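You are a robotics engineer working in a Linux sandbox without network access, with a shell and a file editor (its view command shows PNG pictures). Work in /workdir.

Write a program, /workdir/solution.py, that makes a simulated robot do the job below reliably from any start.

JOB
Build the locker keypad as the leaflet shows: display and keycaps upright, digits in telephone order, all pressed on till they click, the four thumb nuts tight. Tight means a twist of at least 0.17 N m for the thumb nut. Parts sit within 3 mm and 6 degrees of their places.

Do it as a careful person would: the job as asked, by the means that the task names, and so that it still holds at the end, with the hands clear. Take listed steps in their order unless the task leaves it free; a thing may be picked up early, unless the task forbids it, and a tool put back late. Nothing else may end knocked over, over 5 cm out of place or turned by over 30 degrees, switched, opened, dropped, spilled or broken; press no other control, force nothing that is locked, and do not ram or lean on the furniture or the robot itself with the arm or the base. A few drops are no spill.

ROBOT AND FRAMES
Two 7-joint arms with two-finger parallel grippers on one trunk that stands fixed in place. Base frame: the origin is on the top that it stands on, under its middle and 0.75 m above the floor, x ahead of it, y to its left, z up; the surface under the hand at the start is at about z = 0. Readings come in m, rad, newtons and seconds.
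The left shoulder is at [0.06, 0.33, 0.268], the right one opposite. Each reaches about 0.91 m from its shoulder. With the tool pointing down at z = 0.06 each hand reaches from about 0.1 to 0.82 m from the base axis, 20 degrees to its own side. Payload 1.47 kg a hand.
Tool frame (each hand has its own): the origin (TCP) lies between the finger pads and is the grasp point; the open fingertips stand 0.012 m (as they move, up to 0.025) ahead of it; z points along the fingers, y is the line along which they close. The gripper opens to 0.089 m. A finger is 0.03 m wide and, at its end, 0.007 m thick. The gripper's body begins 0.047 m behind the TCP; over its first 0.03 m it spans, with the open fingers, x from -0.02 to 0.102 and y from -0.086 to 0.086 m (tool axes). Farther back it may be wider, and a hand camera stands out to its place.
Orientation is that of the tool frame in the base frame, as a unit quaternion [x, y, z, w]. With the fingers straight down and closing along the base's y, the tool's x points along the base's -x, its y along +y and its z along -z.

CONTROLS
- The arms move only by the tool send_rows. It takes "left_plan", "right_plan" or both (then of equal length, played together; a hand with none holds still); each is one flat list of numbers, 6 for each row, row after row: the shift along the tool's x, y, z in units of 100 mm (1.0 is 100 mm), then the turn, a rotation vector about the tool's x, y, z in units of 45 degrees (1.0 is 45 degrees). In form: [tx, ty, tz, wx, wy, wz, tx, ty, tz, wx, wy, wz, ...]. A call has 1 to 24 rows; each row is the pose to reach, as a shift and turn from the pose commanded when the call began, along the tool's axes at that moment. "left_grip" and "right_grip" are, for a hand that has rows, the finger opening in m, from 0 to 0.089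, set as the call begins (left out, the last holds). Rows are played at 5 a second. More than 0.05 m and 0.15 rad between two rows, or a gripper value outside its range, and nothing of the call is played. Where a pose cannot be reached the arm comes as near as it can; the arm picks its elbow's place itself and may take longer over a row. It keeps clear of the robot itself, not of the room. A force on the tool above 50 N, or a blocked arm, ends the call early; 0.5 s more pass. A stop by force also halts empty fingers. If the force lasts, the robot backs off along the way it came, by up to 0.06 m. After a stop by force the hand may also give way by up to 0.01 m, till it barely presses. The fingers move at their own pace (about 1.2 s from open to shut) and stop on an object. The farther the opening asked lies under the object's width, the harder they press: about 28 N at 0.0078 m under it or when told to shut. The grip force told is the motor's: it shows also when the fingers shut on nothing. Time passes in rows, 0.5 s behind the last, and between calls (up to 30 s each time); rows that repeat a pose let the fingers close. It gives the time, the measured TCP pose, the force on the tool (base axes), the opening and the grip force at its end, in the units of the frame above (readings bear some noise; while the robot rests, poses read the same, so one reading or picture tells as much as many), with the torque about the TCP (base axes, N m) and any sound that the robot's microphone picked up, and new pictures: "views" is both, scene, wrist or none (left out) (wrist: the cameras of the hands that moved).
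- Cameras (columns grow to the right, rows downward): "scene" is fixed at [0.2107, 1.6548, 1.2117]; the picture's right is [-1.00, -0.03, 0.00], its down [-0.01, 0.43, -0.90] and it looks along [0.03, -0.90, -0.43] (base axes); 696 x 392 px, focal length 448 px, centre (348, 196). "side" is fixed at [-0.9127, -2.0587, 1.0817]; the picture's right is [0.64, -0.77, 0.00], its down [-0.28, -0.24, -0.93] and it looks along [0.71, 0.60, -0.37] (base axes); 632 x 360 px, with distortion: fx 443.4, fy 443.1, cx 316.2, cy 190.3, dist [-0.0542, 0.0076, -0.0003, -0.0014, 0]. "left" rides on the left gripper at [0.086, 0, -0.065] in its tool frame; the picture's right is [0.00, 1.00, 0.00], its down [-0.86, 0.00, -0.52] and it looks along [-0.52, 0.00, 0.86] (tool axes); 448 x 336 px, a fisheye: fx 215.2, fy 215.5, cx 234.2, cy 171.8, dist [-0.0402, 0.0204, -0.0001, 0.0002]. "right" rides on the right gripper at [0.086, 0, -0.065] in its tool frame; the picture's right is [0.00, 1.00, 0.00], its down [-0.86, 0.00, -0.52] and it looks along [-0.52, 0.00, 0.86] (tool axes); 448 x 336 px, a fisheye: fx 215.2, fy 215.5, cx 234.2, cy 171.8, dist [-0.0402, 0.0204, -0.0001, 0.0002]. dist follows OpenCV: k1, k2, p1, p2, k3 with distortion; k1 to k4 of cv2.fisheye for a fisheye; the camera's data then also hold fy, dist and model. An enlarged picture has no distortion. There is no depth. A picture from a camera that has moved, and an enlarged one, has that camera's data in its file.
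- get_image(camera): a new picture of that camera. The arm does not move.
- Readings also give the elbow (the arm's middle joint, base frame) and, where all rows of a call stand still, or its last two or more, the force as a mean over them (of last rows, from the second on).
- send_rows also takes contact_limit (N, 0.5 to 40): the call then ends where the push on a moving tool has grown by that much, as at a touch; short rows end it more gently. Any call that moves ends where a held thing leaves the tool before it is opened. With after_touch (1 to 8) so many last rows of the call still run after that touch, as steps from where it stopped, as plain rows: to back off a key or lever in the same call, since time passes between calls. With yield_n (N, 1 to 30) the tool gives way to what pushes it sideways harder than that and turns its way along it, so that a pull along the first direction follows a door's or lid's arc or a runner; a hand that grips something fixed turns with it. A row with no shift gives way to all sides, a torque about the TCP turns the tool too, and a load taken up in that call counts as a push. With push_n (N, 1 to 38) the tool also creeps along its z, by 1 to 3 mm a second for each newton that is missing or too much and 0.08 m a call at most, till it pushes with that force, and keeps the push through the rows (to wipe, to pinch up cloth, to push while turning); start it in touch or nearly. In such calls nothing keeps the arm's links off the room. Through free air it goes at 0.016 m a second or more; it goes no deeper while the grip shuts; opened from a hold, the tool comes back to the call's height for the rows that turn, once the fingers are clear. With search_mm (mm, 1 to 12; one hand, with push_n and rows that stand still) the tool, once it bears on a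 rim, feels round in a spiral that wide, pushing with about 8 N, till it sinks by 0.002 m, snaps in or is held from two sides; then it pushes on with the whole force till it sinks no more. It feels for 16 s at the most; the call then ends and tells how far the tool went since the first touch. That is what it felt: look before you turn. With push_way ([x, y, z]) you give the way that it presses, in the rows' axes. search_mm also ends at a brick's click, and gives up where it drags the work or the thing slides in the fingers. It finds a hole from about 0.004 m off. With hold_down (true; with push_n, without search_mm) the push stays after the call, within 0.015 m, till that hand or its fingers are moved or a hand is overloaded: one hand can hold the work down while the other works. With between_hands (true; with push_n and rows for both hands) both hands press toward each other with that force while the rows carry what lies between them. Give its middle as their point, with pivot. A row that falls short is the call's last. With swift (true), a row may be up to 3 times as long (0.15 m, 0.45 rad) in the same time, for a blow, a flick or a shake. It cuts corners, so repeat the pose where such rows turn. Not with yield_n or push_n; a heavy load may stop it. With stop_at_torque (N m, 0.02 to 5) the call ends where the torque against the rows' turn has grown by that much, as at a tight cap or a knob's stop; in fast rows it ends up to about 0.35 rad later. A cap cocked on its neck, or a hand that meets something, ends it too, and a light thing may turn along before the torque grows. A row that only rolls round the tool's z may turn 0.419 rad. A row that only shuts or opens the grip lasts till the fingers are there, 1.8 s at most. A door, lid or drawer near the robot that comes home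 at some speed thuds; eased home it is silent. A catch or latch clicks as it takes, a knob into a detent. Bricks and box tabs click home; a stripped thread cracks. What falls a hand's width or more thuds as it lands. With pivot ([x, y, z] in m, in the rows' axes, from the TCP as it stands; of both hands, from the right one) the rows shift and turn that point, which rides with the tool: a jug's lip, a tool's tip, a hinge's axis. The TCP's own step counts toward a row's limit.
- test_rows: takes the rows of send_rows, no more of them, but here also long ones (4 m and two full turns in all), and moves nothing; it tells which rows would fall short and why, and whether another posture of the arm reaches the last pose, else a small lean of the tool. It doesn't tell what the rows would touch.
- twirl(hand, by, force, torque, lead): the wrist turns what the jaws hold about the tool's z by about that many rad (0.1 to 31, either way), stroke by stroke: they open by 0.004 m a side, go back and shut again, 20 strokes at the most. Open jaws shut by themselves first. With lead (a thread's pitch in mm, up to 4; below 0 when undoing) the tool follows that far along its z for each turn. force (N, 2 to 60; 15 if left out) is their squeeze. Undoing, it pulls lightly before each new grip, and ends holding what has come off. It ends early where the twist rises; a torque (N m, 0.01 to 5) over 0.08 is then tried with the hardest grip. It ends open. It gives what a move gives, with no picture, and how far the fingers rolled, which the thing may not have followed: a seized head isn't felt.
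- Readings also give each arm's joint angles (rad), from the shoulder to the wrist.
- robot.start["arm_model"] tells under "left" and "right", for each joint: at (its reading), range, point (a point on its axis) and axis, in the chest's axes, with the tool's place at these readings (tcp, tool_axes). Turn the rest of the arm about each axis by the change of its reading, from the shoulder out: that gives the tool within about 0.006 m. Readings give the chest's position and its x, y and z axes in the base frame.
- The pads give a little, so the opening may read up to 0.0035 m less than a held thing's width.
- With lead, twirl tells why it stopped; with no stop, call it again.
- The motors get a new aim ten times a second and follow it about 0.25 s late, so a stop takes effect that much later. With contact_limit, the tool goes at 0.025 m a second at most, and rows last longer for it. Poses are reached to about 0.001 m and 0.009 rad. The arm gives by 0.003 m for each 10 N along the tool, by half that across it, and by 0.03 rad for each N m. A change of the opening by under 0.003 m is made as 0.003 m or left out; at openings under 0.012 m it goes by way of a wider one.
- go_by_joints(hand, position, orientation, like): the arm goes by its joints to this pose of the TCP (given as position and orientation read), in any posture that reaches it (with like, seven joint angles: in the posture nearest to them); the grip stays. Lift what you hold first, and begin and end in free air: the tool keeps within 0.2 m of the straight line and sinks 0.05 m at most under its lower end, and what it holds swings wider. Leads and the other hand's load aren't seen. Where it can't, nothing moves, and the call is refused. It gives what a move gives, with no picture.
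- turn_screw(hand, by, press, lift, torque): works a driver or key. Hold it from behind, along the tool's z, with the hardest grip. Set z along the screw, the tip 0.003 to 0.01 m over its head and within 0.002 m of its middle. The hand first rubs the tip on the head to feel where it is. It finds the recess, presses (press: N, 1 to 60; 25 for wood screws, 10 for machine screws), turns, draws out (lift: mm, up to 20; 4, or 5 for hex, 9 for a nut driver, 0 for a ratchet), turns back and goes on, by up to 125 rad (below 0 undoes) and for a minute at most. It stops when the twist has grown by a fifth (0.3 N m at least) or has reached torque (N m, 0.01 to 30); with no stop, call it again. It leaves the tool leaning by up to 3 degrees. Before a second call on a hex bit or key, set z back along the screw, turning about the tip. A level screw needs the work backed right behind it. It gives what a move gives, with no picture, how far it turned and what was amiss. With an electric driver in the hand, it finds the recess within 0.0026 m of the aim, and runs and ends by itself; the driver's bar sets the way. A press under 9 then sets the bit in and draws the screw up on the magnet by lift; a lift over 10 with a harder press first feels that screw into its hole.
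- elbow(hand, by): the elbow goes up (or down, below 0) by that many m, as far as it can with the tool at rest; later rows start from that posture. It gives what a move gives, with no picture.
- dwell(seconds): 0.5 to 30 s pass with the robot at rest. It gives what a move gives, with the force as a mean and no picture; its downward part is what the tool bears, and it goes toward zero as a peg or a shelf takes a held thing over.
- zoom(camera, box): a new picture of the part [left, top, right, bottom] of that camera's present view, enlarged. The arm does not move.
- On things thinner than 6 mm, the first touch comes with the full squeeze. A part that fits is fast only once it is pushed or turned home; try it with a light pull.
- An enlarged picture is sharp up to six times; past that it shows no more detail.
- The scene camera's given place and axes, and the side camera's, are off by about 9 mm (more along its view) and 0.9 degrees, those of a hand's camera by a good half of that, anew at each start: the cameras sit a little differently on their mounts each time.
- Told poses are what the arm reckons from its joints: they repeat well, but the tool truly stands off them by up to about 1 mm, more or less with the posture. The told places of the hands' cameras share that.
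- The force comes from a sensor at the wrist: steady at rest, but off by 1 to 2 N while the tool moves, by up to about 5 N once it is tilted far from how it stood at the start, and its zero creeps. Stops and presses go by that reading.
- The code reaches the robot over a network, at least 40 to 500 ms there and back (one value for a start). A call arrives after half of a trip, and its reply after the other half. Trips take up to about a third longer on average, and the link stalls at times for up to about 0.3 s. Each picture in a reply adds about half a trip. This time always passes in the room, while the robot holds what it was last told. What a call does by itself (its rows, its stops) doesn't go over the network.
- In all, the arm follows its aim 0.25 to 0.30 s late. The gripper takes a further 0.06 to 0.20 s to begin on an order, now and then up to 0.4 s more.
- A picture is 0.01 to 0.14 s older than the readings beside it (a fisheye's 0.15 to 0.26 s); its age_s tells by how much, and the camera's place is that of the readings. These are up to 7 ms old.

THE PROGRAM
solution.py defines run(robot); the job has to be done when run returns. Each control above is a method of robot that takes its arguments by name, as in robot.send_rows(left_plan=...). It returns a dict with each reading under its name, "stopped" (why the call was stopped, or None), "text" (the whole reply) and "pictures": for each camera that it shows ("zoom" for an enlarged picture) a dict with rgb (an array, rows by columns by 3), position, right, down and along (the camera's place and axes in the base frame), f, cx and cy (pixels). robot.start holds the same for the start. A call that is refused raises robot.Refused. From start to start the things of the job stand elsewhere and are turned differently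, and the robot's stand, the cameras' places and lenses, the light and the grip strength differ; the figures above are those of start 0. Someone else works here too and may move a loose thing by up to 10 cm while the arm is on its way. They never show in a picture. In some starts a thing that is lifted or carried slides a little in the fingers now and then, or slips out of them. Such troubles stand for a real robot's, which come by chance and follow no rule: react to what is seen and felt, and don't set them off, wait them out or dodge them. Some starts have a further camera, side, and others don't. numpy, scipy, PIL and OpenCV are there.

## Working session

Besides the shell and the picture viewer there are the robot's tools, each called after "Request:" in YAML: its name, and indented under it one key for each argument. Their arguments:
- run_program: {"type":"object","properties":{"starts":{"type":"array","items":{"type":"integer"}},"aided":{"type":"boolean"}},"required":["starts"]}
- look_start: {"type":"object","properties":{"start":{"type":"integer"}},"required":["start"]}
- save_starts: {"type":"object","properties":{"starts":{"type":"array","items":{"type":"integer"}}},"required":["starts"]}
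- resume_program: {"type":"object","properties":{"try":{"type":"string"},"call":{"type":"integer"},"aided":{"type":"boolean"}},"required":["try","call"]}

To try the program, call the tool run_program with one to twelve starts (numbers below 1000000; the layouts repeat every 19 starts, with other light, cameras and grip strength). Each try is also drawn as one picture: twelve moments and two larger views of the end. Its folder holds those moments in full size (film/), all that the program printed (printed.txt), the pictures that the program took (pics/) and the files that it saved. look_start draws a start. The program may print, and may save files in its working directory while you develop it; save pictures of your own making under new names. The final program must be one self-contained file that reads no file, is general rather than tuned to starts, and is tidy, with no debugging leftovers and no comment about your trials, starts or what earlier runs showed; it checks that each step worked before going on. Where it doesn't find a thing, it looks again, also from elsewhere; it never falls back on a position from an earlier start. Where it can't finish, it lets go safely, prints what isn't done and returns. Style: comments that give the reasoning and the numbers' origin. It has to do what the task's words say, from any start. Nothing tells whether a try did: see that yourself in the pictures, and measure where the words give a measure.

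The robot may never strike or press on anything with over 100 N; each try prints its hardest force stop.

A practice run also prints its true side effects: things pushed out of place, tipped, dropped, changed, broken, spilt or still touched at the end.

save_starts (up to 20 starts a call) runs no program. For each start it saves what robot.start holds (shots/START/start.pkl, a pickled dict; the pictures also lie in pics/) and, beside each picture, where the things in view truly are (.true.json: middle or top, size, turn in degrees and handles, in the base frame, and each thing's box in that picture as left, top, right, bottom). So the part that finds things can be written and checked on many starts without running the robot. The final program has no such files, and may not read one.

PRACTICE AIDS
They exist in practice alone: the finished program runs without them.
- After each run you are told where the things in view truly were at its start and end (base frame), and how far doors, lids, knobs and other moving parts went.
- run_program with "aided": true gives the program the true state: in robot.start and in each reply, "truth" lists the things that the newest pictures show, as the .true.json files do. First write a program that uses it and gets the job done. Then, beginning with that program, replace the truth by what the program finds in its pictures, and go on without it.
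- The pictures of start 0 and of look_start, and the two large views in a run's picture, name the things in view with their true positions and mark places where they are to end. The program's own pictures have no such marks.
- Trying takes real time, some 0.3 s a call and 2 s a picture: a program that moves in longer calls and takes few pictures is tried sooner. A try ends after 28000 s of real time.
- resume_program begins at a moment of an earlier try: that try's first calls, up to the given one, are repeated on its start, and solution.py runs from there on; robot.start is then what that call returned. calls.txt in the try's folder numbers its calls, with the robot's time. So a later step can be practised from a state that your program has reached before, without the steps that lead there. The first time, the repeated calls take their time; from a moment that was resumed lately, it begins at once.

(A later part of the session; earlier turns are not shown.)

```bash
cd /workdir; cat src/f_handling.py
```

```text
# ---------------------------------------------------------------- picking up and setting down

Grip = collections.namedtuple("Grip", "centres width depth yaws release")

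# Per part: the points that it may be gripped round, its width there, how far the fingertips go
# past that point, the tool's yaws, and the opening that lets it go once it is fitted (all in mm).
# The board is taken by its middle switch and the plate by a flange.
GRIPS = {BOARD: Grip([(-4, 0, 2)], 16, 0, range(0, 360, 90), 27),
         PLATE: Grip([(0, 83.75, 3), (0, -83.75, 3)], 2.5, 0, (0, 180), 16),
         DISPLAY: Grip([(0, 0, 0)], 40, -1, (90, 270), 44),
         CAP: Grip([(0, 0, 0)], 28, 0.5, range(0, 360, 90), 32),
         NUT: Grip([(0, 0, 0)], 24.4, 4, range(0, 360, 20), 34)}

# The tilts (degrees) from which a part that is let go settles upright, on its side or upside
# down, with a good margin to its tipping angles, and the price of the regrips that follow.
RESTS = {CAP: [(0, 30, 0), (90, 15, 10), (180, 30, 20)],
         NUT: [(0, 20, 0), (90, 12, 10), (180, 25, 20)],
         DISPLAY: [(0, 25, 0)]}


def grip_pose(shape, centre, yaw, pitch, offset, deeper):
    """The tool's pose in the part's frame, pitched about the closing line, with the part an
    offset along the pads and deeper between them than usual (degrees and mm)."""
    grip, R = GRIPS[shape], down(yaw * DEG, pitch * DEG)
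    return Pose(MM * np.array(centre) - R @ (offset * MM, 0, tip_length(grip.width * MM) - (grip.depth + deeper) * MM), R)


def square_in_hand(shape, hold):
    """Whether a part that is held like this can be pushed straight onto its seat."""
    if shape not in RESTS:
        return True
    usual = grip_pose(shape, (0, 0, 0), 0, 0, 0, 0).inverse()
    return (-hold.R[2, 2] > np.cos((8 if shape is NUT else 13) * DEG)
            and abs(hold.p[0]) < 7.5 * MM and hold.p[2] - usual.p[2] < 4.5 * MM)


def ways_down(shape, hold):
    """How a held part can be left on a flat top: (price, the hand's lean, the part's height when
    it is let go, the drop from there), the best first."""
    corners = np.vstack([np.c_[solid.corners, np.full(8, 1.5 * MM if solid.high[2] > 0 else 6 * MM)]
                         for solid in gripper(GRIPS[shape].width * MM)])
    ways = []
    for lean in np.arange(-75, 46, 5):
        R = down(0, lean * DEG)
        lying = R @ hold.R
        height = shape.depth(lying)
        drop = max(0, (corners[:, 3] - (corners[:, :3] - hold.p) @ R[2]).max() - height)
        for rest, allowed, price in RESTS[shape]:
            off = abs(Pose(R=lying).tilt / DEG - rest)
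            if off <= allowed and drop < 5 * MM:
                ways.append((price + 3 * (off / allowed) ** 2 + abs(lean) / 40 + drop / (2 * MM), lean * DEG, height + drop, drop))
    return sorted(ways)


@functools.cache
def price_of_hold(shape, pitch, offset, deeper):
    """The trouble that a grip leaves: none if the part can go straight to its seat."""
    grip = GRIPS[shape]
    hold = grip_pose(shape, grip.centres[0], grip.yaws[0], pitch, offset, deeper).inverse()
    unsure = abs(offset) / 6 + max(-deeper, 0) / 3
    direct = unsure + abs(pitch) / 10 if square_in_hand(shape, hold) else np.inf
    ways = ways_down(shape, hold) if shape in RESTS else []
    return direct, 7 + unsure / 2 + (ways[0][0] if ways else np.inf)


class Handling(Bench):
    """Gets a loose part into a hand so that it can be fitted, by way of regrips if it lies awkwardly."""

    def seat(self, arm, part, hold):
        """Where the part belongs (the top of the board is 14 mm above the housing's underside)."""
        housing, board = self.fitted[0], self.has(BOARD)
        if part.shape is BOARD:
            return housing.pose @ Pose((0, 0, 14 * MM))
        if part.shape is PLATE:
            return housing.pose @ Pose((0, 0, 28.5 * MM))
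        if part.shape is DISPLAY:
            return board.pose @ Pose((94 * MM, 0, 9 * MM))
        if part.shape is CAP:
            return board.pose @ Pose(np.r_[KEY_PLACES[KEY_ORDER.index(part.label)], 24.6] * MM)
        place = housing.pose.apply(np.r_[part.label, 38.5] * MM)
        return flat(*place, part.swing[1] + Pose(R=FINGERS_DOWN @ hold.R).yaw)

    def can_fit(self, arm, part, hold):
        if part.label is None or not square_in_hand(part.shape, hold):
            return False
        tool = self.seat(arm, part, hold) @ hold.inverse()
        room = clearance([tool, tool.shifted(0.03 * Z)], hand_points(GRIPS[part.shape].release), self.solids(part))
        return room > 0.3 * MM and arm.ease(tool) >= 0 and abs(arm.twist(tool)) < 3.0

    def grips(self, arm, part):
        """All ways to take the part, the best first: (price, the tool's pose, the hold, whether it fits so).
        A part that leans may also be taken with the closing line nearer to level; the pads then square it."""
        shape, options = part.shape, []
        small = shape in RESTS
        for centre, yaw in itertools.product(GRIPS[shape].centres, GRIPS[shape].yaws):
            axis = part.pose.R @ down(yaw * DEG)[:, 1]
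            for level in (0, 0.5, 1) if abs(axis[2]) > 0.1 else (1,):
                squaring = swing(axis, unit(axis * [1, 1, 1 - level]))
                squared = Pose(part.pose.p, turn(squaring) @ part.pose.R)
                for pitch in range(-180, 180, 10) if small else (0,):
                    tool = squared @ grip_pose(shape, centre, yaw, pitch, 0, 0)
                    if np.linalg.norm(squaring) > 28 * DEG or abs(axis[2]) > 0.7 or tool.R[2, 2] > -0.3 or arm.ease(tool) < 0:
                        continue
                    price = np.linalg.norm(squaring) / (8 * DEG) + 2 * (1 + tool.R[2, 2]) + arm.effort(tool) / 5
                    for offset, deeper in itertools.product((0, 3, -3, 6, -6, 11, -11), (0, 3, -3, -5.5)) if small else [(0, 0)]:
                        options += [(price + more, direct, squared, (centre, yaw, pitch, offset, deeper))
                                    for more, direct in zip(price_of_hold(shape, pitch, offset, deeper), (True, False))
                                    if more < np.inf]
        for price, direct, squared, grip in sorted(options, key=lambda option: option[0]):
            tool = grip_pose(shape, *grip)
            yield price, squared @ tool, tool.inverse(), direct

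    def choose_grip(self, arm, part):
        """The best grip that has room round it and a free way to it: (the way, tool pose, hold, opening)."""
        width = round(GRIPS[part.shape].width)
        others = [solid for solid in self.solids(part) if solid.distance(part.pose.p) < 0.35]
        found = []
        for price, tool, hold, direct in self.grips(arm, part):
            if len(found) >= 12 and price > found[3][0] or found and price > found[0][0] + 30:
                break
            for opening in (width + 16, width + 9):
                points = hand_points(opening)
                room = clearance([tool], points, others)
                if room > MM:
                    room = min(room, clearance([tool @ Pose(-k * 0.012 * Z) for k in range(5)], points, others + part.solids()))
                if room > MM and (not direct or self.can_fit(arm, part, hold)):
                    found = sorted([*found, (price + max(3.5 - room / MM, 0) + (opening < width + 16) / 2, tool, hold, opening * MM)],
                                   key=lambda option: option[0])
        tried = []
        for price, tool, hold, opening in found:
            if len(tried) < 6 and all(gap(tool, other)[1] > 0.1 for other in tried):
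                tried.append(tool)
                goals = self.way(arm, tool @ Pose(-0.05 * Z), [tool])
                if goals:
                    log('grip', round(price, 1), ps(tool), 'lean', round(np.degrees(np.arccos(-tool.R[2, 2]))), 'hold', hs(hold), opening)
                    return goals, tool, hold, opening
        raise Trouble(f"the {part.shape.name} cannot be gripped where it lies")

    def pick(self, arm, part, views):
        goals, tool, hold, opening = self.choose_grip(arm, part)
        self.go(arm, goals, opening)
        # A last look from right above, as someone may have moved the part meanwhile.
        small = part.shape in RESTS
        view = arm.look(part.pose.p, 0.06 if small else 0.12)
        pose, share = locate(part.outline, part.pose, views + [view], ANYHOW * 0.5 if small else ON_A_SURFACE)
        still_there = fit(part.outline, pose, [view], (4, 2), ANYHOW * 0.1)[1]
        log('last look', ps(pose), round(share, 2), round(still_there, 2)); note([view], part.outline, pose, 'last')
        if still_there < 0.45:
            raise Trouble(f"the {part.shape.name} is not where it was")
        tool, part.pose = pose @ part.pose.inverse() @ tool, pose
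        arm.move(tool @ Pose(-0.022 * Z))
        arm.feel(tool, 4, 4 * MM)
        if gap(arm.pose, tool)[0] > 3 * MM:
            raise Trouble(f"a finger met something on its way to the {part.shape.name}")
        arm.grip(0)
        # The pads centre the part along the closing line and leave it where it is otherwise.
        off = (arm.pose.inverse() @ tool).p * [1, 0, 1]
        arm.held, arm.hold, arm.origin = part, hold.shifted(off), arm.pose
        self.loose.remove(part)
        log('gripped', arm.opening, off * 1000)
        self.check_grip(arm)
        arm.move(arm.pose.shifted(0.01 * Z), arm.pose.shifted(0.055 * Z), stride=0.012)
        self.see_hold(arm)

    def check_grip(self, arm):
        width = GRIPS[arm.held.shape].width * MM
        if not max(width - 3.5 * MM, 1.5 * MM) < arm.opening < width + 5 * MM:
            raise Trouble(f"the {arm.held.shape.name} is not rightly in the fingers")

    def see_hold(self, arm):
        """Measures how the part sits in the fingers now; it can slide along the pads and turn between them."""
        self.check_grip(arm)
        part, expected = arm.held, arm.pose @ arm.hold
        view = arm.look(expected.p, 0.032 if part.shape in (CAP, NUT) else 0.06 if part.shape is DISPLAY else 0.13)
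        freedom = np.array([5 * MM, MM, 3 * MM, 0.02, 0.2, 0.02] if part.shape in RESTS else [3 * MM, MM, 2 * MM, 0.03, 0.04, 0.01])
        pose, share = locate(part.outline, expected, [view], freedom, arm.pose.R)
        log('hold', hs(arm.hold), '->', hs(arm.pose.inverse() @ pose), round(share, 2)); note([view], part.outline, pose, 'hold')
        if share < 0.55:
            raise Trouble(f"the {part.shape.name} is not rightly in the fingers")
        arm.hold = arm.pose.inverse() @ pose
        return view

    def free_spots(self, arm):
        """Places on the mat with room all round, those best that are roomy, near and easy to reach."""
        spots = self.mat.apply([(x, y, 0.01) for x in np.arange(0.05, 0.32, 0.02) for y in np.arange(-0.41, 0.42, 0.02)])
        room = np.min([solid.distance(spots) for solid in self.solids(floors=False)], 0)
        prices = (np.linalg.norm(spots - arm.pose.p, axis=1) - 8 * np.minimum(room, 0.07)
                  + 2 * abs(np.linalg.norm((spots - arm.shoulder)[:, :2], axis=1) - 0.4))
        chosen = []
        for k in np.argsort(prices):
            if room[k] > 0.035 and all(np.linalg.norm(spots[k] - other) > 0.06 for other in chosen):
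                chosen.append(spots[k])
        return chosen[:5]

    def set_down(self, arm):
        """Leaves a small part on a free spot, as upright as the hand can turn it."""
        part, options = arm.held, []
        for (price, lean, height, drop), (rank, spot), yaw in itertools.product(
                ways_down(part.shape, arm.hold), enumerate(self.free_spots(arm)), range(0, 360, 30)):
            R = down(yaw * DEG, lean)
            tool = Pose((*spot[:2], MAT_TOP + height) - R @ arm.hold.p, R)
            if arm.ease(tool) >= 0:
                options.append((price + rank / 3 + arm.effort(tool) / 5, tool, drop))
        opening = round(GRIPS[part.shape].width) + 12
        points, solids = self.load(arm, opening * MM), self.solids(floors=False)
        free = ((tool, drop) for _, tool, drop in sorted(options, key=lambda option: option[0])
                if clearance([tool, tool @ Pose(-0.04 * Z)], points, solids) > 6 * MM)
        for tool, drop in itertools.islice(free, 10):
            goals = self.way(arm, tool.shifted(0.035 * Z), [tool])
            if goals:
                break
        else:
            raise Trouble(f"there is no room to set the {part.shape.name} down")
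        log('set down', ps(tool), 'lean', round(np.degrees(np.arccos(-tool.R[2, 2]))), 'part', ps(tool @ arm.hold), 'drop', drop * 1000)
        self.go(arm, goals)
        arm.feel(tool.shifted(5 * MM * Z), 3, 4 * MM)
        arm.feel(tool.shifted(-MM * Z * (drop == 0)), 2.5, MM)
        part.pose, part.rough, part.label = arm.pose @ arm.hold, True, None
        self.let_go(arm, opening * MM)
        self.loose.append(part)

    def let_go(self, arm, opening):
        arm.grip(opening)
        arm.held, arm.hold = None, Pose()
        away = unit(Z - arm.pose.R[:, 2])
        arm.play(arm.route([arm.pose.shifted(0.015 * away), arm.pose.shifted(0.055 * away)], 0.01))
```

```bash
cd /workdir; cat src/g_job.py exp.py src/x_dbg.py
```

```text
# ---------------------------------------------------------------- the job

# Per part: how far above its seat it first meets something if it is off its place, how far above
# it it rests once it has slid on (mm), and the force that pushes it home (N). Cap and display
# click at about 12 and 18 N; a nut stands on the thread's start.
Fit = collections.namedtuple("Fit", "entry slid force")
FITS = {BOARD: Fit(14, 2.5, 0), DISPLAY: Fit(9, 5, 22), PLATE: Fit(15, 3, 0), NUT: Fit(11, 8, 0), CAP: Fit(7, 4, 17)}


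class Job(Handling):

    def fetch(self, part, arm):
        for _ in range(6):
            views = self.examine(arm, part)
            if part.shape is NUT:
                self.choose_stud(arm, part)
            elif part.shape in self.BIG:
                part.label = part.shape.name
            self.pick(arm, part, views)
            if self.can_fit(arm, part, arm.hold):
                return
            self.set_down(arm)
        raise Trouble(f"the {part.shape.name} could not be turned upright")

    def choose_stud(self, arm, nut):
        """Gives the nut a bare stud, and the range of yaws that the hand can swing through there."""
        taken = [part.label for part in self.fitted]
        for stud in sorted(set(STUD_PLACES) - set(taken)):
            place = self.fitted[0].pose.apply(np.r_[stud, 58] * MM)
            outward = np.arctan2(*(place - arm.shoulder)[1::-1]) + np.pi
            yaws = outward + np.arange(-160, 161, 10) * DEG
            solids = self.solids(nut)
            free = [clearance([Pose(place + up * Z, down(yaw)) for up in (0, 0.04)], hand_points(36), solids) > 1.5 * MM for yaw in yaws]
            runs = ndimage.label(free)[0]
            if runs.any() and arm.ease(Pose(place, down(0))) >= 0:
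                nut.label, nut.swing = stud, yaws[runs == np.bincount(runs)[1:].argmax() + 1][[0, -1]]
                log('stud', stud, np.degrees(nut.swing))
                return
        raise Trouble(f"the {arm.name} arm reaches no bare stud")

    def aim(self, arm):
        """Holds the part above its seat, a big one a little aside so that the housing shows,
        and measures both the seat and the part in the hand with the same camera."""
        part = arm.held
        tool = self.seat(arm, part, arm.hold) @ arm.hold.inverse()
        aside = unit(((tool @ arm.hold).p - tool.apply(CAMERA.p)) * [1, 1, 0]) * 0.05 * (part.shape in self.BIG)
        self.travel(arm, tool.shifted(aside + (0.05 if part.shape in self.BIG else 0.036) * Z))
        close = self.see_hold(arm)
        seat, held = self.seat(arm, part, arm.hold).p, part.shape.placed(arm.pose @ arm.hold)
        below = np.r_[arm.pose.apply(CAMERA.p)[:2], seat[2]]
        views = [arm.look((seat + self.fitted[0].pose.p + 2 * below) / 4, 0.14)]
        if part.shape not in self.BIG:
            views.append(arm.look((3 * seat + below) / 4, 0.06))
        self.find_keypad(views, held)
        if part.shape in (CAP, DISPLAY):
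            # The board has a millimetre of play in the housing.
            board = self.has(BOARD)
            blockers = held + [solid for other in self.fitted if other is not board for solid in other.solids()]
            pose, share = fit(BOARD, board.pose, views[1:], (4, 3, 2), ON_A_SURFACE * [0.15, 0.15, 0.2, 0.2, 0.2, 0.05], blockers=blockers)
            log('   board', ps(board.pose.inverse() @ pose), round(share, 2))
            if share > 0.5:
                board.pose = pose

    def insert(self, arm):
        """Lowers the held part onto its seat; feels for the seat if it stops short, and pushes it home."""
        part, (entry, slid, force) = arm.held, FITS[arm.held.shape]
        for _ in range(3):
            self.aim(arm)
            if not self.can_fit(arm, part, arm.hold):
                raise Trouble(f"the {part.shape.name} has slid in the fingers")
            seat = self.seat(arm, part, arm.hold)
            tool, snaps = seat @ arm.hold.inverse(), arm.snaps

            def height():
                log('   rel', ps(seat.inverse() @ arm.pose @ arm.hold), arm.read('wrist_force'), arm.snaps - snaps)
                return (seat.inverse() @ arm.pose @ arm.hold).p[2] / MM

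            arm.move(Pose((*tool.p[:2], arm.pose.p[2]), tool.R), tool.shifted((entry + 10) * MM * Z), stride=0.015)
            arm.settle(tool.shifted((entry + 4) * MM * Z))
            height()
            arm.feel(arm.pose.shifted(-(entry + 8) * MM * Z), 5, 1.2 * MM)
            if height() > slid:
                arm.play([arm.pose] * 3, push_n=8, search_mm=3)
            if height() < slid + 2:
                way = [float(v) for v in arm.pose.R.T @ -Z]
                for harder in (0, 8) if force else ():
                    if arm.snaps == snaps or not harder:
                        arm.play([arm.pose] * 8, push_n=force + harder, push_way=way)
                if height() < slid and (arm.snaps > snaps or not force):
                    self.check_grip(arm)
                    part.pose = Pose((*(arm.pose @ arm.hold).p[:2], seat.p[2]), seat.R)
                    return
            arm.play(arm.route([arm.pose.shifted(0.035 * Z)], 0.005))
        raise Trouble(f"the {part.shape.name} would not go home")

    def roll(self, arm, nut, yaw, grip, **options):
        """Sets the grip, waits three rows for the fingers, and rolls the hand to a yaw
        within the nut's free swing, by up to 23 degrees a row."""
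        middle = nut.swing.mean()
        angle = middle + wrap(lean_and_yaw(arm.pose.R)[1] - middle) - yaw
        count = int(abs(angle) / (23 * DEG)) + 1
        rows = [float(v) for k in range(-2, count + 1) for v in (0, 0, 0, 0, 0, angle * max(k, 0) / count / (45 * DEG))]
        return arm.call("send_rows", **{f"{arm.name}_plan": rows, f"{arm.name}_grip": grip}, **options)

    def tighten(self, arm, nut):
        """Runs the nut down in long strokes (some 40 rad for 5 mm of thread), then tightens it
        with the hardest grip to 0.25 N m, half as much again as it needs."""
        low, high = nut.swing
        arm.grip(0.034)
        arm.held, arm.hold = None, Pose()
        arm.settle(Pose((*nut.pose.p[:2], nut.pose.p[2] + 0.0195), down(high)))
        for _ in range(int(70 / (high - low)) + 1):
            reply = self.roll(arm, nut, low, 0.02, stop_at_torque=0.1)
            st(arm, reply, 'stroke')
            if reply["stopped"]:
                self.roll(arm, nut, nut.swing.mean(), 0.034)
                reply = arm.call("twirl", hand=arm.name, by=1.5, force=30, torque=0.25, lead=0.8)
                st(arm, reply, 'twirl')
                if "torque" in str(reply["stopped"]):
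                    return
            self.roll(arm, nut, high, 0.034)
        raise Trouble("a thumb nut does not run down")

    def install(self, shape, attempt):
        """Fits one part of this shape. A further attempt takes another part, or the other arm."""
        parts = sorted((part for part in self.loose if part.shape is shape), key=lambda part: abs(part.pose.p[0] - 0.36))
        if not parts:
            raise Trouble(f"no loose {shape.name} is to be seen")
        part = parts[attempt % len(parts)]
        on_the_left = part.pose.p[1] > (0.04 if shape is not BOARD else self.fitted[0].pose.p[1])
        arm = self.use(self.left if on_the_left != (attempt // len(parts) % 3 == 2) else self.right)
        log('=====', shape.name, arm.name, ps(part.pose))
        self.fetch(part, arm)
        self.insert(arm)
        if shape is NUT:
            self.tighten(arm, part)
        self.fitted.append(part)
        self.let_go(arm, GRIPS[shape].release * MM)
        if shape in self.BIG:
            self.check_seat(arm, part)

    def check_seat(self, arm, part):
        """Measures how the board or the plate lies in the housing."""
        views = [self.view(arm, part.pose.p, 0.19, 0.28)]
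        views.append(self.view(arm, part.pose.p, 0.19, 0.28, views))
        self.find_keypad(views)
        housing = self.fitted[0]
        if part.shape is BOARD:
            housing.pose = fit(HOUSING, housing.pose, views, (4, 2, 1.5), ON_A_SURFACE, blockers=part.solids())[0]
        part.pose, share = locate(part.shape, part.pose, views, ANYHOW * 0.4, blockers=housing.solids())
        distance, angle = gap(part.pose, self.seat(arm, part, None))
        log('seated', ps(housing.pose.inverse() @ part.pose), round(share, 2)); note(views, part.shape, part.pose, 'seated')
        if share < 0.5 or distance > 3 * MM or angle > 2 * DEG:
            self.fitted.remove(part)
            raise Trouble(f"the {part.shape.name} does not lie in its place")

    def recover(self):
        """Brings the hands clear and empty after a mishap; all is then looked at anew."""
        self.stale = True
        for arm in self.arms:
            if arm.pose.p[2] < 0.13:
                arm.play(arm.route([arm.pose.shifted(0.05 * Z)], 0.01))
            if arm.held and arm.opening > 1.5 * MM:
                if arm.held.shape in RESTS:
                    self.set_down(arm)
                else:
                    self.travel(arm, arm.origin.shifted(0.04 * Z))
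                    arm.feel(arm.origin, 4, 2 * MM)
                    self.let_go(arm, GRIPS[arm.held.shape].release * MM)
            arm.held, arm.hold = None, Pose()

    def build(self):
        for shape, count in STEPS:
            attempt = 0
            while sum(part.shape is shape for part in self.fitted) < count:
                try:
                    if self.stale:
                        self.survey()
                        log('survey', ps(self.mat), [(p.shape.name[0], (p.pose.p[:2] * 1000).round().tolist()) for p in self.loose + self.fitted[:1]])
                    self.install(shape, attempt)
                    attempt = 0
                    checkpoint(self)
                except (Trouble, self.left.robot.Refused) as trouble:
                    log("TROUBLE", trouble)
                    attempt += 1
                    self.recover()
                    if attempt > TRIES:
                        return
        for arm in self.arms:
            self.park(arm)


STEPS = [(BOARD, 1), (DISPLAY, 1), (PLATE, 1), (NUT, 4), (CAP, 12)]
TRIES = 3


RESUME = None
def run(robot):
    import sys; sys.stdout = open('log.txt', 'w', buffering=1)
    robot = Spy(robot)
    d = None
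    if RESUME and robot.start['t'] > 1:
        d = _pickle.load(open('/workdir/runs/' + RESUME, 'rb'))
        robot.start['arm_model'] = d['model']; robot.start['pictures'] = dict(zip(('left', 'right'), d['lens'])); robot.count = d['count']
    job = _job[0] = Job(robot)
    if d: restore(job, d)
    try: job.build()
    except Exception:
        import traceback; traceback.print_exc(file=sys.stdout)
    log('END', len(job.fitted), _time.process_time())
    print('END', len(job.fitted), job.left.readings['t'], file=sys.__stdout__)


import pickle as _pickle
np.set_printoptions(suppress=True, linewidth=170, precision=2)
def ps(pose):
    lean = np.degrees(swing(Z, pose.R[:, 2]))
    return '(%.2f %.2f %.2f | yaw %.2f lean %.2f %.2f)' % (*(pose.p * 1000), np.degrees(pose.yaw), lean[0], lean[1])
def st(arm, reply, tag=''):
    extra = {k: v for k, v in reply.items() if not k.startswith(('left_', 'right_', 'chest', 'head', 'left j', 'right j', 'stopped in')) and k not in ('t', 'text', 'stopped', 'pictures', 'truth')}
    n = arm.name
    print(tag, 't', reply['t'], n, np.array(reply[n + '_position']) * 1000, 'F', reply.get(n + '_mean force', reply[n + '_wrist_force']), 'M', reply[n + '_moment'], 'open', reply[n + '_opening'], 'gf', reply[n + '_grip_force'], 'STOP ' + reply['stopped'][:90] if reply['stopped'] else '', extra or '')
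_n = [0]
def overlay(view, items, tag='', scale=2):
    im = cv2.resize(view.image.astype(np.uint8)[:, :, ::-1], None, fx=scale, fy=scale, interpolation=cv2.INTER_CUBIC)
    for k, (shape, pose) in enumerate(items):
        pts = visible_edges(shape, pose, view, ())[0]
        for u in view.project(pts):
            cv2.circle(im, tuple(np.round(((u + .5) * scale - .5) * 16).astype(int)), 18, [(0, 0, 255), (255, 0, 255), (0, 255, 255)][k % 3], -1, cv2.LINE_AA, 4)
    cv2.putText(im, tag, (4, im.shape[0] - 6), 0, 0.6, (0, 255, 255), 1)
    return im
def save(view, items, tag=''):
    _n[0] += 1
    cv2.imwrite('o%03d_%s.jpg' % (_n[0], tag), overlay(view, items, tag))
    dump(view, 'v%03d_%s.pkl' % (_n[0], tag))
def dump(view, name):
    a = view.arm
    _pickle.dump(dict(rgb=cv2.imencode('.png', view.image.astype(np.uint8))[1], f=view.f, centre=view.centre, told=(view.told.p, view.told.R), camera=(view.camera.p, view.camera.R), tool=(view.fingers[0].pose.p, view.fingers[0].pose.R), opening=view.fingers[1].low[1] * 2), open(name, 'wb'))
class FakeArm:
    def __init__(self): self.mount = None
def load(name, arm=None):
    d = _pickle.load(open(name, 'rb'))
    if d['rgb'].ndim < 3: d['rgb'] = cv2.imdecode(d['rgb'], 1)
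    told, cam = Pose(*d['told']), Pose(*d['camera'])
    pic = dict(rgb=d['rgb'], f=d['f'], cx=d['centre'][0] + .5, cy=d['centre'][1] + .5, position=told.p, right=told.R[:, 0], down=told.R[:, 1], along=told.R[:, 2])
    arm = arm or FakeArm()
    if arm.mount is None: arm.mount = told.inverse() @ cam
    arm.pose, arm.opening = Pose(*d['tool']), d['opening']
    v = View(pic, arm); v.rgb = d['rgb']; v.tool = arm.pose; v.name = name.split('/')[-1]
    return v
import time as _time
_job = [None]; _t0 = _time.time()
def log(*a):
    j = _job[0]
    print('[%d %.0f %.0f]' % (j.left.robot.count, j.left.readings['t'], _time.time() - _t0) if j else '', *a)
def hs(h):
    return '(%.1f %.1f %.1f | p %.1f r %.1f)' % (*(h.p * 1000), np.degrees(np.arctan2(h.R[0, 2], -h.R[2, 2])), np.degrees(np.arcsin(h.R[1, 2])))
def note(views, shape, pose, tag):
    for v in views:
        _n[0] += 1
        cv2.imwrite('o%03d_%s.jpg' % (_n[0], tag), overlay(v, [(shape, pose)], '%d %s' % (_n[0], tag), 1), [cv2.IMWRITE_JPEG_QUALITY, 88])
        dump(v, 'v%03d_%s_%s.pkl' % (_n[0], v.arm.name, tag))
        _pickle.dump((shape.name, pose.p, pose.R), open('p%03d.pkl' % _n[0], 'wb'))
_SH = lambda: {s.name: s for s in (HOUSING, BOARD, PLATE, DISPLAY, CAP, NUT)}
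def checkpoint(job):
    def P(p): return dict(shape=p.shape.name, p=p.pose.p, R=p.pose.R, rough=p.rough, label=p.label)
    _pickle.dump(dict(mat=(job.mat.p, job.mat.R), mounts=[(a.mount.p, a.mount.R) for a in job.arms], loose=[P(p) for p in job.loose], fitted=[P(p) for p in job.fitted],
                      model=job.left.robot.start['arm_model'], lens=[a.lens for a in job.arms], count=job.left.robot.count), open('ck%d.pkl' % job.left.robot.count, 'wb'))
    import resource; log('CHECKPOINT', job.left.robot.count, len(job.fitted), 'rss', resource.getrusage(0).ru_maxrss // 1024, 'cpu', round(_time.process_time()))
def restore(job, d):
    def Q(e):
        p = Part(_SH()[e['shape']], Pose(e['p'], e['R']), e['rough']); p.label = e['label']; return p
    job.mat = Pose(*d['mat']); job.loose = [Q(e) for e in d['loose']]; job.fitted = [Q(e) for e in d['fitted']]
    for a, m in zip(job.arms, d['mounts']): a.mount = Pose(*m)
    job.stale, job.calibrated = False, True
```

```bash
cd /workdir; cat src/c_vision.py src/d_map.py; sed -n '/^def drawn/,$p' src/c_wprints.py
```

```text
# ---------------------------------------------------------------- pictures

# How far a pose may be off its guess (m and rad, along and about x, y, z).
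ON_A_SURFACE = np.array([5 * MM, 5 * MM, 0.5 * MM, 0.002, 0.002, 0.05])
ANYHOW = np.array([5 * MM, 5 * MM, 5 * MM, 0.1, 0.1, 0.1])


class View:
    """An enlarged (distortion-free) picture from a hand's camera."""

    def __init__(self, picture, arm):
        self.image = picture["rgb"].astype(np.float32)
        self.f = picture["f"]
        self.centre = np.array([picture["cx"], picture["cy"]]) - 0.5  # told from the pixels' corner
        axes = np.c_[picture["right"], picture["down"], picture["along"]]
        self.told = Pose(picture["position"], Rotation.from_matrix(axes).as_matrix())
        self.arm = arm
        self.fingers = [solid.moved(arm.pose) for solid in gripper(arm.opening, camera=False)]

    @property
    def camera(self):
        return self.told @ self.arm.mount

    def project(self, points):
        camera = self.camera
        q = (points - camera.p) @ camera.R
        return self.centre + self.f * q[..., :2] / np.maximum(q[..., 2:], 1e-3)

    def inside(self, pixels, margin=3):
        return (pixels.min(-1) > margin) & (pixels.max(-1) < len(self.image) - 1 - margin)

    def sample(self, pixels, image=None):
        pixels = pixels.astype(np.float32)
        return cv2.remap(self.image if image is None else image, pixels[..., 0], pixels[..., 1],
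                         cv2.INTER_CUBIC, borderMode=cv2.BORDER_REPLICATE)

    def tints(self):
        """Per pixel its warmth (red over blue), greenness and brightness, all as logarithms,
        so that exposure and colour cast only add a constant."""
        r, g, b = cv2.split(np.log(cv2.GaussianBlur(self.image, (0, 0), 1.0) + 6))
        return cv2.merge([r - b, g - (r + b) / 2, (r + g + b) / 3])

    def nearest_edges(self):
        """For eight directions of an edge, every pixel's way (columns, rows) to the nearest such edge.
        The brightness has to change by some 5 % a pixel; shadows and grain stay below that."""
        tints = cv2.GaussianBlur(self.tints, (0, 0), 0.8) * np.float32([1.5, 1.5, 1])
        dx, dy = (cv2.Sobel(tints, cv2.CV_32F, *order) / 8 for order in ((1, 0), (0, 1)))
        xx, yy, xy = (dx * dx).sum(2), (dy * dy).sum(2), (dx * dy).sum(2)
        normal = 0.5 * np.arctan2(2 * xy, xx - yy)
        strength = 1000 * np.sqrt(xx + yy)
        edges = cv2.Canny(*[(strength * f(normal)).astype(np.int16) for f in (np.cos, np.sin)], 30, 55, L2gradient=True)
        pixels, ways = np.indices(edges.shape, np.int16)[::-1].transpose(1, 2, 0), []
        for k in range(8):
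            layer = (edges > 0) & (abs(np.cos(normal - k * np.pi / 8)) < np.sin(19 * DEG))
            layer[0, 0] = True
            labels = cv2.distanceTransformWithLabels(np.uint8(~layer), cv2.DIST_L2, 5, labelType=cv2.DIST_LABEL_PIXEL)[1]
            ways.append((pixels[layer][labels - 1] - pixels).clip(-127, 127).astype(np.int8))
        return np.array(ways)


def search(shape, guesses, views, slacks, freedom, axes=np.eye(3)):
    """Draws many guesses at once onto the nearest like edges in the views, within each of the
    shrinking slacks (m) in turn, and drops the worst on the way. freedom (m, rad, along and about
    the axes) limits the steps. Gives the best pose and the share of its edges that were met."""
    places, turns = np.array([g.p for g in guesses]), np.array([g.R for g in guesses])
    stiffness = np.kron(np.eye(2), axes.T) / np.array(freedom)[:, None]
    for slack in np.repeat(slacks, 2):
        matrix, pull, met, expected = stiffness.T @ stiffness, 0, 0, 4
        for view in views:
            camera = view.camera
            points, directions, weights = shape.edges_from(np.einsum("nji,nj->ni", turns, camera.p - places))
            onto = np.float32(turns.transpose(0, 2, 1) @ camera.R)
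            arms, d = points @ onto, directions @ onto
            q = arms + np.float32((places - camera.p) @ camera.R)[:, None]
            depth = np.maximum(q[..., 2:], 0.01)
            at = q[..., :2] / depth
            along = unit(d[..., :2] - at * d[..., 2:])
            layer = np.round(np.arctan2(along[..., 1], along[..., 0]) * 8 / np.pi).astype(int) % 8
            pixels = np.round(view.f * at + view.centre).astype(int)
            weights = weights * view.inside(pixels)
            pixels = pixels.clip(0, len(view.image) - 1)
            way = view.nearest_edges[layer, pixels[..., 1], pixels[..., 0]] * depth / view.f
            normal = along[..., ::-1] * np.float32([-1, 1])
            slope = np.dstack([normal, -(normal * at).sum(2)])
            rows = np.dstack([slope, np.cross(arms, slope)]) @ np.float32(np.kron(np.eye(2), camera.R.T))
            hit = weights / (1 + (way ** 2).sum(2) / (slack + depth[..., 0] / view.f) ** 2) ** 2
            weighted = (rows * hit[..., None]).transpose(0, 2, 1) / slack ** 2
            matrix, pull = matrix + weighted @ rows, pull + weighted @ (way * normal).sum(2, keepdims=True)
            met, expected = met + hit.sum(1), expected + weights.sum(1)
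        step = np.linalg.solve(matrix, pull)[..., 0]
        best = np.argsort(-met / expected)[:max(8, int(0.6 * len(places)))]
        places, turns = (places + step[:, :3])[best], (turn(step[:, 3:]) @ turns)[best]
    return Pose(places[0], turns[0]), (met / expected).max()


def find_edges(view, points, directions, thin, reach):
    """Looks across each expected edge for the real one, up to reach pixels away.
    Gives the found pixels, the edges' normals and their contrast (0 where none was found)."""
    at = view.project(points)
    along = unit(view.project(points + 0.1 * MM * directions) - at)
    normal = np.c_[-along[:, 1], along[:, 0]]
    steps = np.arange(-reach - 2, reach + 2.01, 0.25)
    across = at[:, None] + steps[:, None] * normal[:, None]
    profile = sum(view.sample(across + side * along[:, None]) for side in (-1.2, 0, 1.2)) / 3
    # Grey levels per pixel: the colour's slope for an edge, the brightness's bend for a line.
    response = 4 * np.linalg.norm(ndimage.gaussian_filter1d(profile, 3, axis=1, order=1), axis=2)
    response[thin] = -32 * ndimage.gaussian_filter1d(profile[thin].mean(2), 3, axis=1, order=2)
    before, here, after = response[:, :-2], response[:, 1:-1], response[:, 2:]
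    peaks = (here >= before) & (here > after) & (abs(steps[1:-1]) <= reach) & (here > 2)
    merit = peaks * np.sqrt(abs(here)) * np.exp(-(steps[1:-1] / reach) ** 2)
    best = np.arange(len(at)), merit.argmax(1)
    a, b, c = before[best], here[best], after[best]
    offset = steps[1:-1][best[1]] + np.clip(0.125 * (a - c) / np.minimum(a - 2 * b + c, -1e-6), -0.25, 0.25)
    return at + offset[:, None] * normal, normal, np.where(merit[best] > 0, b, 0)


def visible_edges(shape, pose, view, blockers):
    """The shape's edge points that this view shows, in the base frame."""
    edges, thin = shape.seen_from(pose.inverse().apply(view.camera.p))
    points, directions = pose.apply(edges[:, :3]), edges[:, 3:] @ pose.R.T
    shown = view.inside(view.project(points)) & ~hidden(points, view.camera.p, [*blockers, *view.fingers])
    # Next to a pad the light fades, and the shade's border would be taken for the edge.
    shown &= np.min([finger.distance(points) for finger in view.fingers], 0) > 3 * MM
    return points[shown], directions[shown], thin[shown]


def fit(shape, pose, views, reaches, freedom, axes=np.eye(3), blockers=(), prior=None, calibrate=None):
    """Moves a pose till the shape's edges lie on those in the views (Gauss-Newton, with
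    the edges sought anew within each of the shrinking reaches, in pixels).

    freedom tells how far (m, rad, along and about the axes) the pose may be off the prior.
    The told places of several views disagree by some 0.3 mm, so each gets a shift of its own.
    With an arm to calibrate, its camera's mount is corrected too.
    Gives the pose and the share of the visible edge points that were found on their place.
    """
    prior, shifts, share = prior or pose, np.zeros((len(views), 3)), 0.0
    spreads = [*freedom, *np.repeat([8 * MM, 0.6 * DEG] if calibrate else [1e-7] * 2, 3), *[0.3 * MM] * shifts.size]
    stiffness = np.kron(np.eye(4 + len(views)), axes.T) / np.array(spreads)[:, None]
    for reach in reaches:
        matches, expected = [], 0
        for k, view in enumerate(views):
            seen = pose.shifted(shifts[k])
            points, directions, thin = visible_edges(shape, seen, view, blockers)
            expected += len(points)
            if len(points):
                pixels, normals, contrast = find_edges(view, points, directions, thin, reach)
                ok = contrast > 0
                matches.append((k, seen.inverse().apply(points[ok]), pixels[ok], normals[ok], contrast[ok]))
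        if sum(len(match[1]) for match in matches) < 8:
            return pose, 0.0
        for _ in range(4):
            mount = calibrate.mount if calibrate else Pose()
            rows = [stiffness]
            errors = [stiffness @ np.r_[pose.p - prior.p, rotvec(pose.R @ prior.R.T), mount.p, rotvec(mount.R), shifts.ravel()]]
            on_place = 0
            for k, local, pixels, normals, contrast in matches:
                view, points = views[k], pose.apply(local) + shifts[k]
                camera = view.camera
                q = (points - camera.p) @ camera.R
                error = ((view.project(points) - pixels) * normals).sum(1)
                own = np.c_[normals, -(normals * q[:, :2]).sum(1) / q[:, 2]] * view.f / q[:, 2:]
                slope = own @ camera.R.T
                # Cauchy weights; faint edges count less, and neighbours share their errors.
                weight = 0.5 * np.sqrt(np.minimum(contrast / 10, 4) / (1 + (error / (0.3 * reach)) ** 2))
                rows.append(np.c_[slope, np.cross(points - pose.p, slope), -own, -np.cross(q, own),
                                  np.kron(np.eye(len(views))[k], slope)] * weight[:, None])
                errors.append(error * weight)
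                on_place += (abs(error) < 0.6 + 0.25 * MM * view.f / q[:, 2]).sum()
            step = np.linalg.lstsq(np.vstack(rows), -np.concatenate(errors), rcond=None)[0].reshape(-1, 3)
            pose, shifts = Pose(pose.p + step[0], turn(step[1]) @ pose.R), shifts + step[4:]
            if calibrate:
                calibrate.mount = mount @ Pose(step[2], turn(step[3]))
        share = on_place / max(expected, 20)
    return pose, share


def scattered(pose, spread, count, axes=np.eye(3)):
    """The pose and guesses round it, spread (m, rad) along and about the axes."""
    steps = np.random.default_rng(0).normal(size=(count, 2, 3)) * np.reshape(spread, (2, 3)) @ axes.T
    return [pose] + [Pose(pose.p + shift, turn(twist) @ pose.R) for shift, twist in steps[1:]]


def locate(shape, pose, views, freedom, axes=np.eye(3), blockers=()):
    """Finds a shape that is expected about a pose; gives its pose and the share of its edges found."""
    near = search(shape, scattered(pose, 0.6 * freedom, 24, axes), views, (2.5 * MM, 1.2 * MM, 0.6 * MM), freedom, axes)[0]
    return fit(shape, near, views, (4, 2.5, 1.5), freedom, axes, blockers, pose)


# ---------------------------------------------------------------- the table from above

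CELL = 2 * MM


def grid(x, y):
    """Points CELL apart over two ranges, 2 mm above the origin's plane (about the parts' middles)."""
    return np.stack(np.meshgrid(np.arange(*x, CELL), np.arange(*y, CELL), 2 * MM, indexing="ij"), -1)[:, :, 0]


def find_mat(views):
    """The mat's pose from its near and left edges, where warm wood gives way to the blue table.
    It lies square to the robot and is 12 mm thick."""
    points = grid((0.1, 0.6), (0.1, 0.85)) + 10 * MM * Z
    falls = []
    for axis, way in ((0, -1), (1, 1)):
        total, count = 0, 0
        for view in views:
            inner, outer = (view.project(points + s * way * 6 * MM * np.eye(3)[axis]) for s in (-1, 1))
            seen = view.inside(inner) & view.inside(outer)
            fall = view.sample(inner, view.tints)[..., 0] - view.sample(outer, view.tints)[..., 0]
            total, count = total + (seen * np.clip(fall, -0.6, 0.6)).sum(1 - axis), count + seen.sum(1 - axis)
        falls.append(ndimage.gaussian_filter1d(total / (count + 30), 2))
    if falls[1].max() < 0.2:
        raise Trouble("the mat was not found")
    guess = flat(points[falls[0].argmax(), 0, 0], points[0, falls[1].argmax(), 1] - 0.45, 0.012)
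    return fit(MAT, guess, views, (6, 4, 2), ON_A_SURFACE)[0]


class Map:
    """What the views show on the mat and the table that is neither mat nor table."""

    def __init__(self, views, mat, solids):
        self.points = mat.apply(grid((-0.12, 0.48), (-0.596, 0.596)))
        self.layers = []
        for view in views:
            eye, pixels = view.camera.p, view.project(self.points)
            seen = view.inside(pixels)
            points = self.points[seen]
            on_mat = np.zeros_like(seen)
            on_mat[seen] = hidden(points + (points - eye) * 0.014 / (eye[2] - 0.014), eye, MAT.placed(mat), 0)
            seen[seen] = ~hidden(points, eye, [*solids, *view.fingers], -3 * MM)
            tints = view.sample(pixels, view.tints)
            # The mat is the warmest large thing in a picture and the table the coolest.
            plain = np.where(on_mat[..., None], self.backdrop(tints, seen & on_mat, 85),
                             self.backdrop(tints, seen & ~on_mat, 30))
            warm, green, bright = np.moveaxis(tints - plain, -1, 0)
            odd = seen & ((abs(warm) > 0.13) | (abs(green) > 0.1) | (bright < -0.9) | (bright > 0.4))
            gold = (warm > np.where(on_mat, 0.5, 1.2)) & (green > 0.08)
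            self.layers.append((seen, odd, gold & odd))
        self.seen = sum(layer[0].astype(int) for layer in self.layers)
        self.odd = sum(layer[1].astype(np.float32) for layer in self.layers) / np.maximum(self.seen, 1)

    @staticmethod
    def backdrop(tints, region, percentile):
        """The region's own tints, smoothed over some 50 mm, with whatever lies on it left out."""
        if not region.any():
            return tints
        plain = np.percentile(tints[region], [percentile, 50, 50], axis=0).diagonal()
        for allowed in (0.15, 0.11, 0.09):
            weight = (region & (abs(tints - plain)[..., :2].max(-1) < allowed)).astype(np.float32)[..., None]
            sums = cv2.blur(cv2.blur(np.dstack([tints * weight, weight]), (21, 21)), (21, 21))
            plain = (sums[..., :3] + 0.02 * plain) / (sums[..., 3:] + 0.02)
        return plain

    def rectangles(self, length, width, count=3):
        """The poses (up to a half turn) where a rectangle is best filled, with a free rim."""
        odd = cv2.resize(self.odd.astype(np.float32), None, fx=0.5, fy=0.5, interpolation=cv2.INTER_AREA)
        along, across = np.meshgrid(*[np.arange(-48, 49) * 2 * CELL] * 2, indexing="ij")
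        yaws, merits = np.arange(0, 180, 3) * DEG, []
        for yaw in yaws:
            out = np.maximum(abs(along * np.cos(yaw) + across * np.sin(yaw)) - length / 2,
                             abs(across * np.cos(yaw) - along * np.sin(yaw)) - width / 2)
            inner, rim = (out < 0) & (out > -0.03), (out > 0) & (out < 0.016)
            merits.append(cv2.filter2D(odd, -1, inner / inner.sum() - rim / rim.sum(), borderType=cv2.BORDER_CONSTANT))
        merits, places, poses = np.array(merits), self.points[::2, ::2][:len(odd), :odd.shape[1]], []
        for _ in range(count):
            k, row, column = np.unravel_index(merits.argmax(), merits.shape)
            poses.append(flat(*places[row, column], yaws[k]))
            merits[:, np.linalg.norm(places - poses[-1].p, axis=-1) < 0.1] = -1
        return poses

    def blobs(self):
        """Places of small things with the shapes that they may have, the largest first."""
        found = []
        for seen, odd, gold in self.layers:
            solid = ndimage.binary_fill_holes(ndimage.binary_closing(odd))
            solid = ndimage.binary_opening(solid, np.ones((4, 4))) & seen
            depth = ndimage.gaussian_filter(ndimage.distance_transform_edt(solid), 1.0) * CELL
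            labels = ndimage.label(solid)[0]
            for row, column in np.argwhere((depth == ndimage.maximum_filter(depth, 11)) & (depth > 5.5 * MM)):
                whole = labels == labels[row, column]
                near = whole & (np.linalg.norm(self.points - self.points[row, column], axis=-1) < 0.018)
                shapes = [NUT] if gold[near].mean() > 0.2 else [CAP, NUT]
                found.append((depth[row, column], self.points[near].mean(0), shapes))
                if whole.sum() * CELL ** 2 > 0.002:  # the display covers 0.0036 m2, a cap a third of that
                    found.append((1 + whole.sum(), self.points[whole].mean(0), [DISPLAY]))
        return [blob[1:] for blob in sorted(found, key=lambda blob: -blob[0])]


def find_big(shape, size, height, views, chart):
    """The pose of the housing, board or plate, which lies flat with its origin about this high."""
    best, share = None, 0.0
    for rectangle_pose in chart.rectangles(*size):
        near = [view for view in views if view.inside(view.project(rectangle_pose.p), -100)]
        for half_turn in (0, np.pi) if near else ():
            guess = flat(*rectangle_pose.p[:2], height, rectangle_pose.yaw + half_turn)
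            guesses = scattered(guess, ON_A_SURFACE * [2, 1, 1, 0, 0, 0.4], 30, guess.R)
            found = search(shape, guesses, near, (4 * MM, 2 * MM, MM), ON_A_SURFACE * [1, 1, 1, 0.1, 0.1, 1])
            best, share = max((best, share), found, key=lambda pair: pair[1])
        log('find big', shape.name, ps(best), round(share, 2))
        if share > 0.6:
            break
    # The wrong part meets up to 0.3 of the edges, the right one 0.45 even before the camera is calibrated.
    if share < 0.36:
        raise Trouble(f"the {shape.name} was not found")
    return fit(shape, best, views, (3, 2, 1.5), ON_A_SURFACE * [1, 1, 20, 3, 3, 1])[0]


@functools.cache
def ways_to_lie(shape):
    """Poses over the origin in which a small part may lie: flat, leaning on the mat's edge,
    on its side or upside down, on the table or on the mat."""
    period, tilts = {CAP: (90, (32, 90)), DISPLAY: (180, ()), NUT: (15, (40, 90, 140, 180))}[shape]
    turns = [turn(yaw * DEG * Z) for yaw in np.arange(0, period, period / 12)]
    for tilt, toward in itertools.product(tilts, range(0, 360, 40)):
        turns += [turn(toward * DEG * Z) @ turn(tilt * DEG * Y) @ turn(yaw * DEG * Z)
                  for yaw in range(0, period if tilt < 90 else 1, 30)]
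    return [Pose((0, 0, floor + shape.depth(R)), R) for R in turns for floor in (0, 0.012)]


def find_small(shape, place, views):
    """The pose of a small part that lies about this place, and the share of its edges that were met."""
    ways = ways_to_lie(shape) * (1 + 200 // len(ways_to_lie(shape)))
    shifts = np.random.default_rng(0).normal(size=(len(ways), 3)) * [4 * MM, 4 * MM, MM] + place * [1, 1, 0]
    pose, share = search(shape, [way.shifted(shift) for way, shift in zip(ways, shifts)], views,
                         np.array([5, 3, 2, 1, 0.5]) * MM, 2 * ANYHOW)
    return fit(shape, pose, views, (3, 2), ANYHOW * 0.5)[0], share


def calibrate(arm, shape, pose, height, views, others):
    """Finds how the camera truly sits on the hand from views of one part with the hand turned
    several ways: a shift of the camera makes the part seem to wander as the hand turns."""
    rows, places = [], []
    for view in views:
        guesses = scattered(pose, np.array([8 * MM, 8 * MM, 3 * MM, 0, 0, 0.01]), 60)
        seen = search(shape, guesses, [view], np.array([4, 2, 1]) * MM, ANYHOW * [1, 1, 1, 0.01, 0.01, 0.2])[0]
        seen, share = fit(shape, seen, [view], (4, 2, 1.5), ANYHOW * [2, 2, 2, 0.1, 0.1, 0.2])
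        if share > 0.55:
            rows.append(np.c_[np.eye(3)[:, :2], -view.camera.R])
            places.append(seen.p - height * Z)
    if len(rows) < 3:
        raise Trouble(f"the {arm.name} camera saw too little of the {shape.name}")
    x, y, *shift = np.linalg.lstsq(np.vstack(rows), np.concatenate(places), rcond=None)[0]
    arm.mount = arm.mount @ Pose(shift)
    return fit(shape, flat(x, y, height, pose.yaw), views + others, (6, 4, 3, 2, 1.5),
               ON_A_SURFACE * [1, 1, 0.1, 0.1, 0.1, 1], calibrate=arm)
def drawn(label):
    """A small picture of a print. The digits and dashes are dark on light, C and OK white on colour."""
    half = (36, 13) if label == "display" else (11, 12)
    fine = np.zeros((20 * half[1], 20 * half[0]), np.float32)
    cv2.fillPoly(fine, [np.int32(10 * (np.multiply(loop, [1, -1]) + half)) for loop in INK[label]], 1)
    if label == "display":
        fine[20:120, 45:-45] = 0.4  # the text blurs to a grey band
    picture = cv2.resize(fine, None, fx=0.1 / PIXEL, fy=0.1 / PIXEL, interpolation=cv2.INTER_AREA)
    return detail(picture if label in ("C", "K") else -picture)


@functools.cache
def printed(shape, label):
    """The shape with the edges of its print, which are much sharper than its own rounded ones."""
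    top = shape.solids[0].high[2] / MM
    # A chord meets the curve that it stands for at 0.21 of its length from either end.
    edges = [outline([(up, -right) for right, up in loop], top, 2.5, 0.21) for loop in INK[label]]
    return SmallShape(shape.name, [shape.table, between(np.vstack(edges), Z, Z)], shape.solids)


def likeness(shape, pose, view, labels):
    """How well each print correlates with the part's face in this view, give or take 1.5 mm."""
    rows, columns = np.add(drawn(labels[0]).shape, 6)
    x, y = np.meshgrid(*[(n / 2 - 0.5 - np.arange(n)) * PIXEL * MM for n in (rows, columns)], indexing="ij")
    pixels = view.project(pose.apply(np.dstack([x, y, np.full_like(x, shape.solids[0].high[2])])))
    face = view.sample(pixels, view.tints)[..., 2]
    face = detail(np.pad(face[3:-3, 3:-3], 3, "edge"))
    return np.array([cv2.matchTemplate(face, drawn(label), cv2.TM_CCOEFF_NORMED).max() for label in labels])


def read_print(shape, pose, views):
    """Tries every way round that a cap's or the display's box can be. Gives the pose that has the
    print upright, the print's label and its correlation, which is low if no print is seen."""
    labels = KEY_ORDER if shape is CAP else ["display"]
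    best = pose, None, 0.0
    for yaw, over in itertools.product(range(0, 360, 90 if shape is CAP else 180), (0, np.pi)):
        turned = pose @ Pose(R=turn(yaw * DEG * Z) @ turn(over * X))
        # A face counts the less the more it is seen edge on, and not at all within 15 degrees of that.
        weights = [max(unit(view.camera.p - pose.p) @ turned.R[:, 2] - 0.25, 0) for view in views]
        if any(weights):
            merit = np.average([likeness(shape, turned, view, labels) for view in views], 0, weights)
            if merit.max() > best[2]:
                best = turned, labels[merit.argmax()], merit.max()
    return best


def recognise(shape, pose, views):
    """The exact pose of a cap or the display and its label. Where no print is seen the label
    is None, and the large face that is best seen is taken for the underside."""
    upright, label, correlation = read_print(shape, pose, views)
    log('   read', label, round(correlation, 2), ps(upright))
    if correlation > (0.5 if shape is CAP else 0.25):
        upright, share = locate(printed(shape, label), upright, views, ANYHOW * [0.4, 0.4, 0.4, 2, 2, 0.5])
        again = read_print(shape, upright, views)
        log('   again', again[1], round(again[2], 2), round(share, 2), ps(upright))
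        # The right print correlates by 0.85 or more (the display's, only sketched, by 0.6).
        if share > 0.75 and again[1] == label and again[2] > (0.72 if shape is CAP else 0.3):
            return again[:2]
    facing = max((unit(view.camera.p - pose.p) @ pose.R[:, 2] for view in views), key=abs)
    return pose @ Pose(R=turn(np.pi * X * (facing > 0))), None
```

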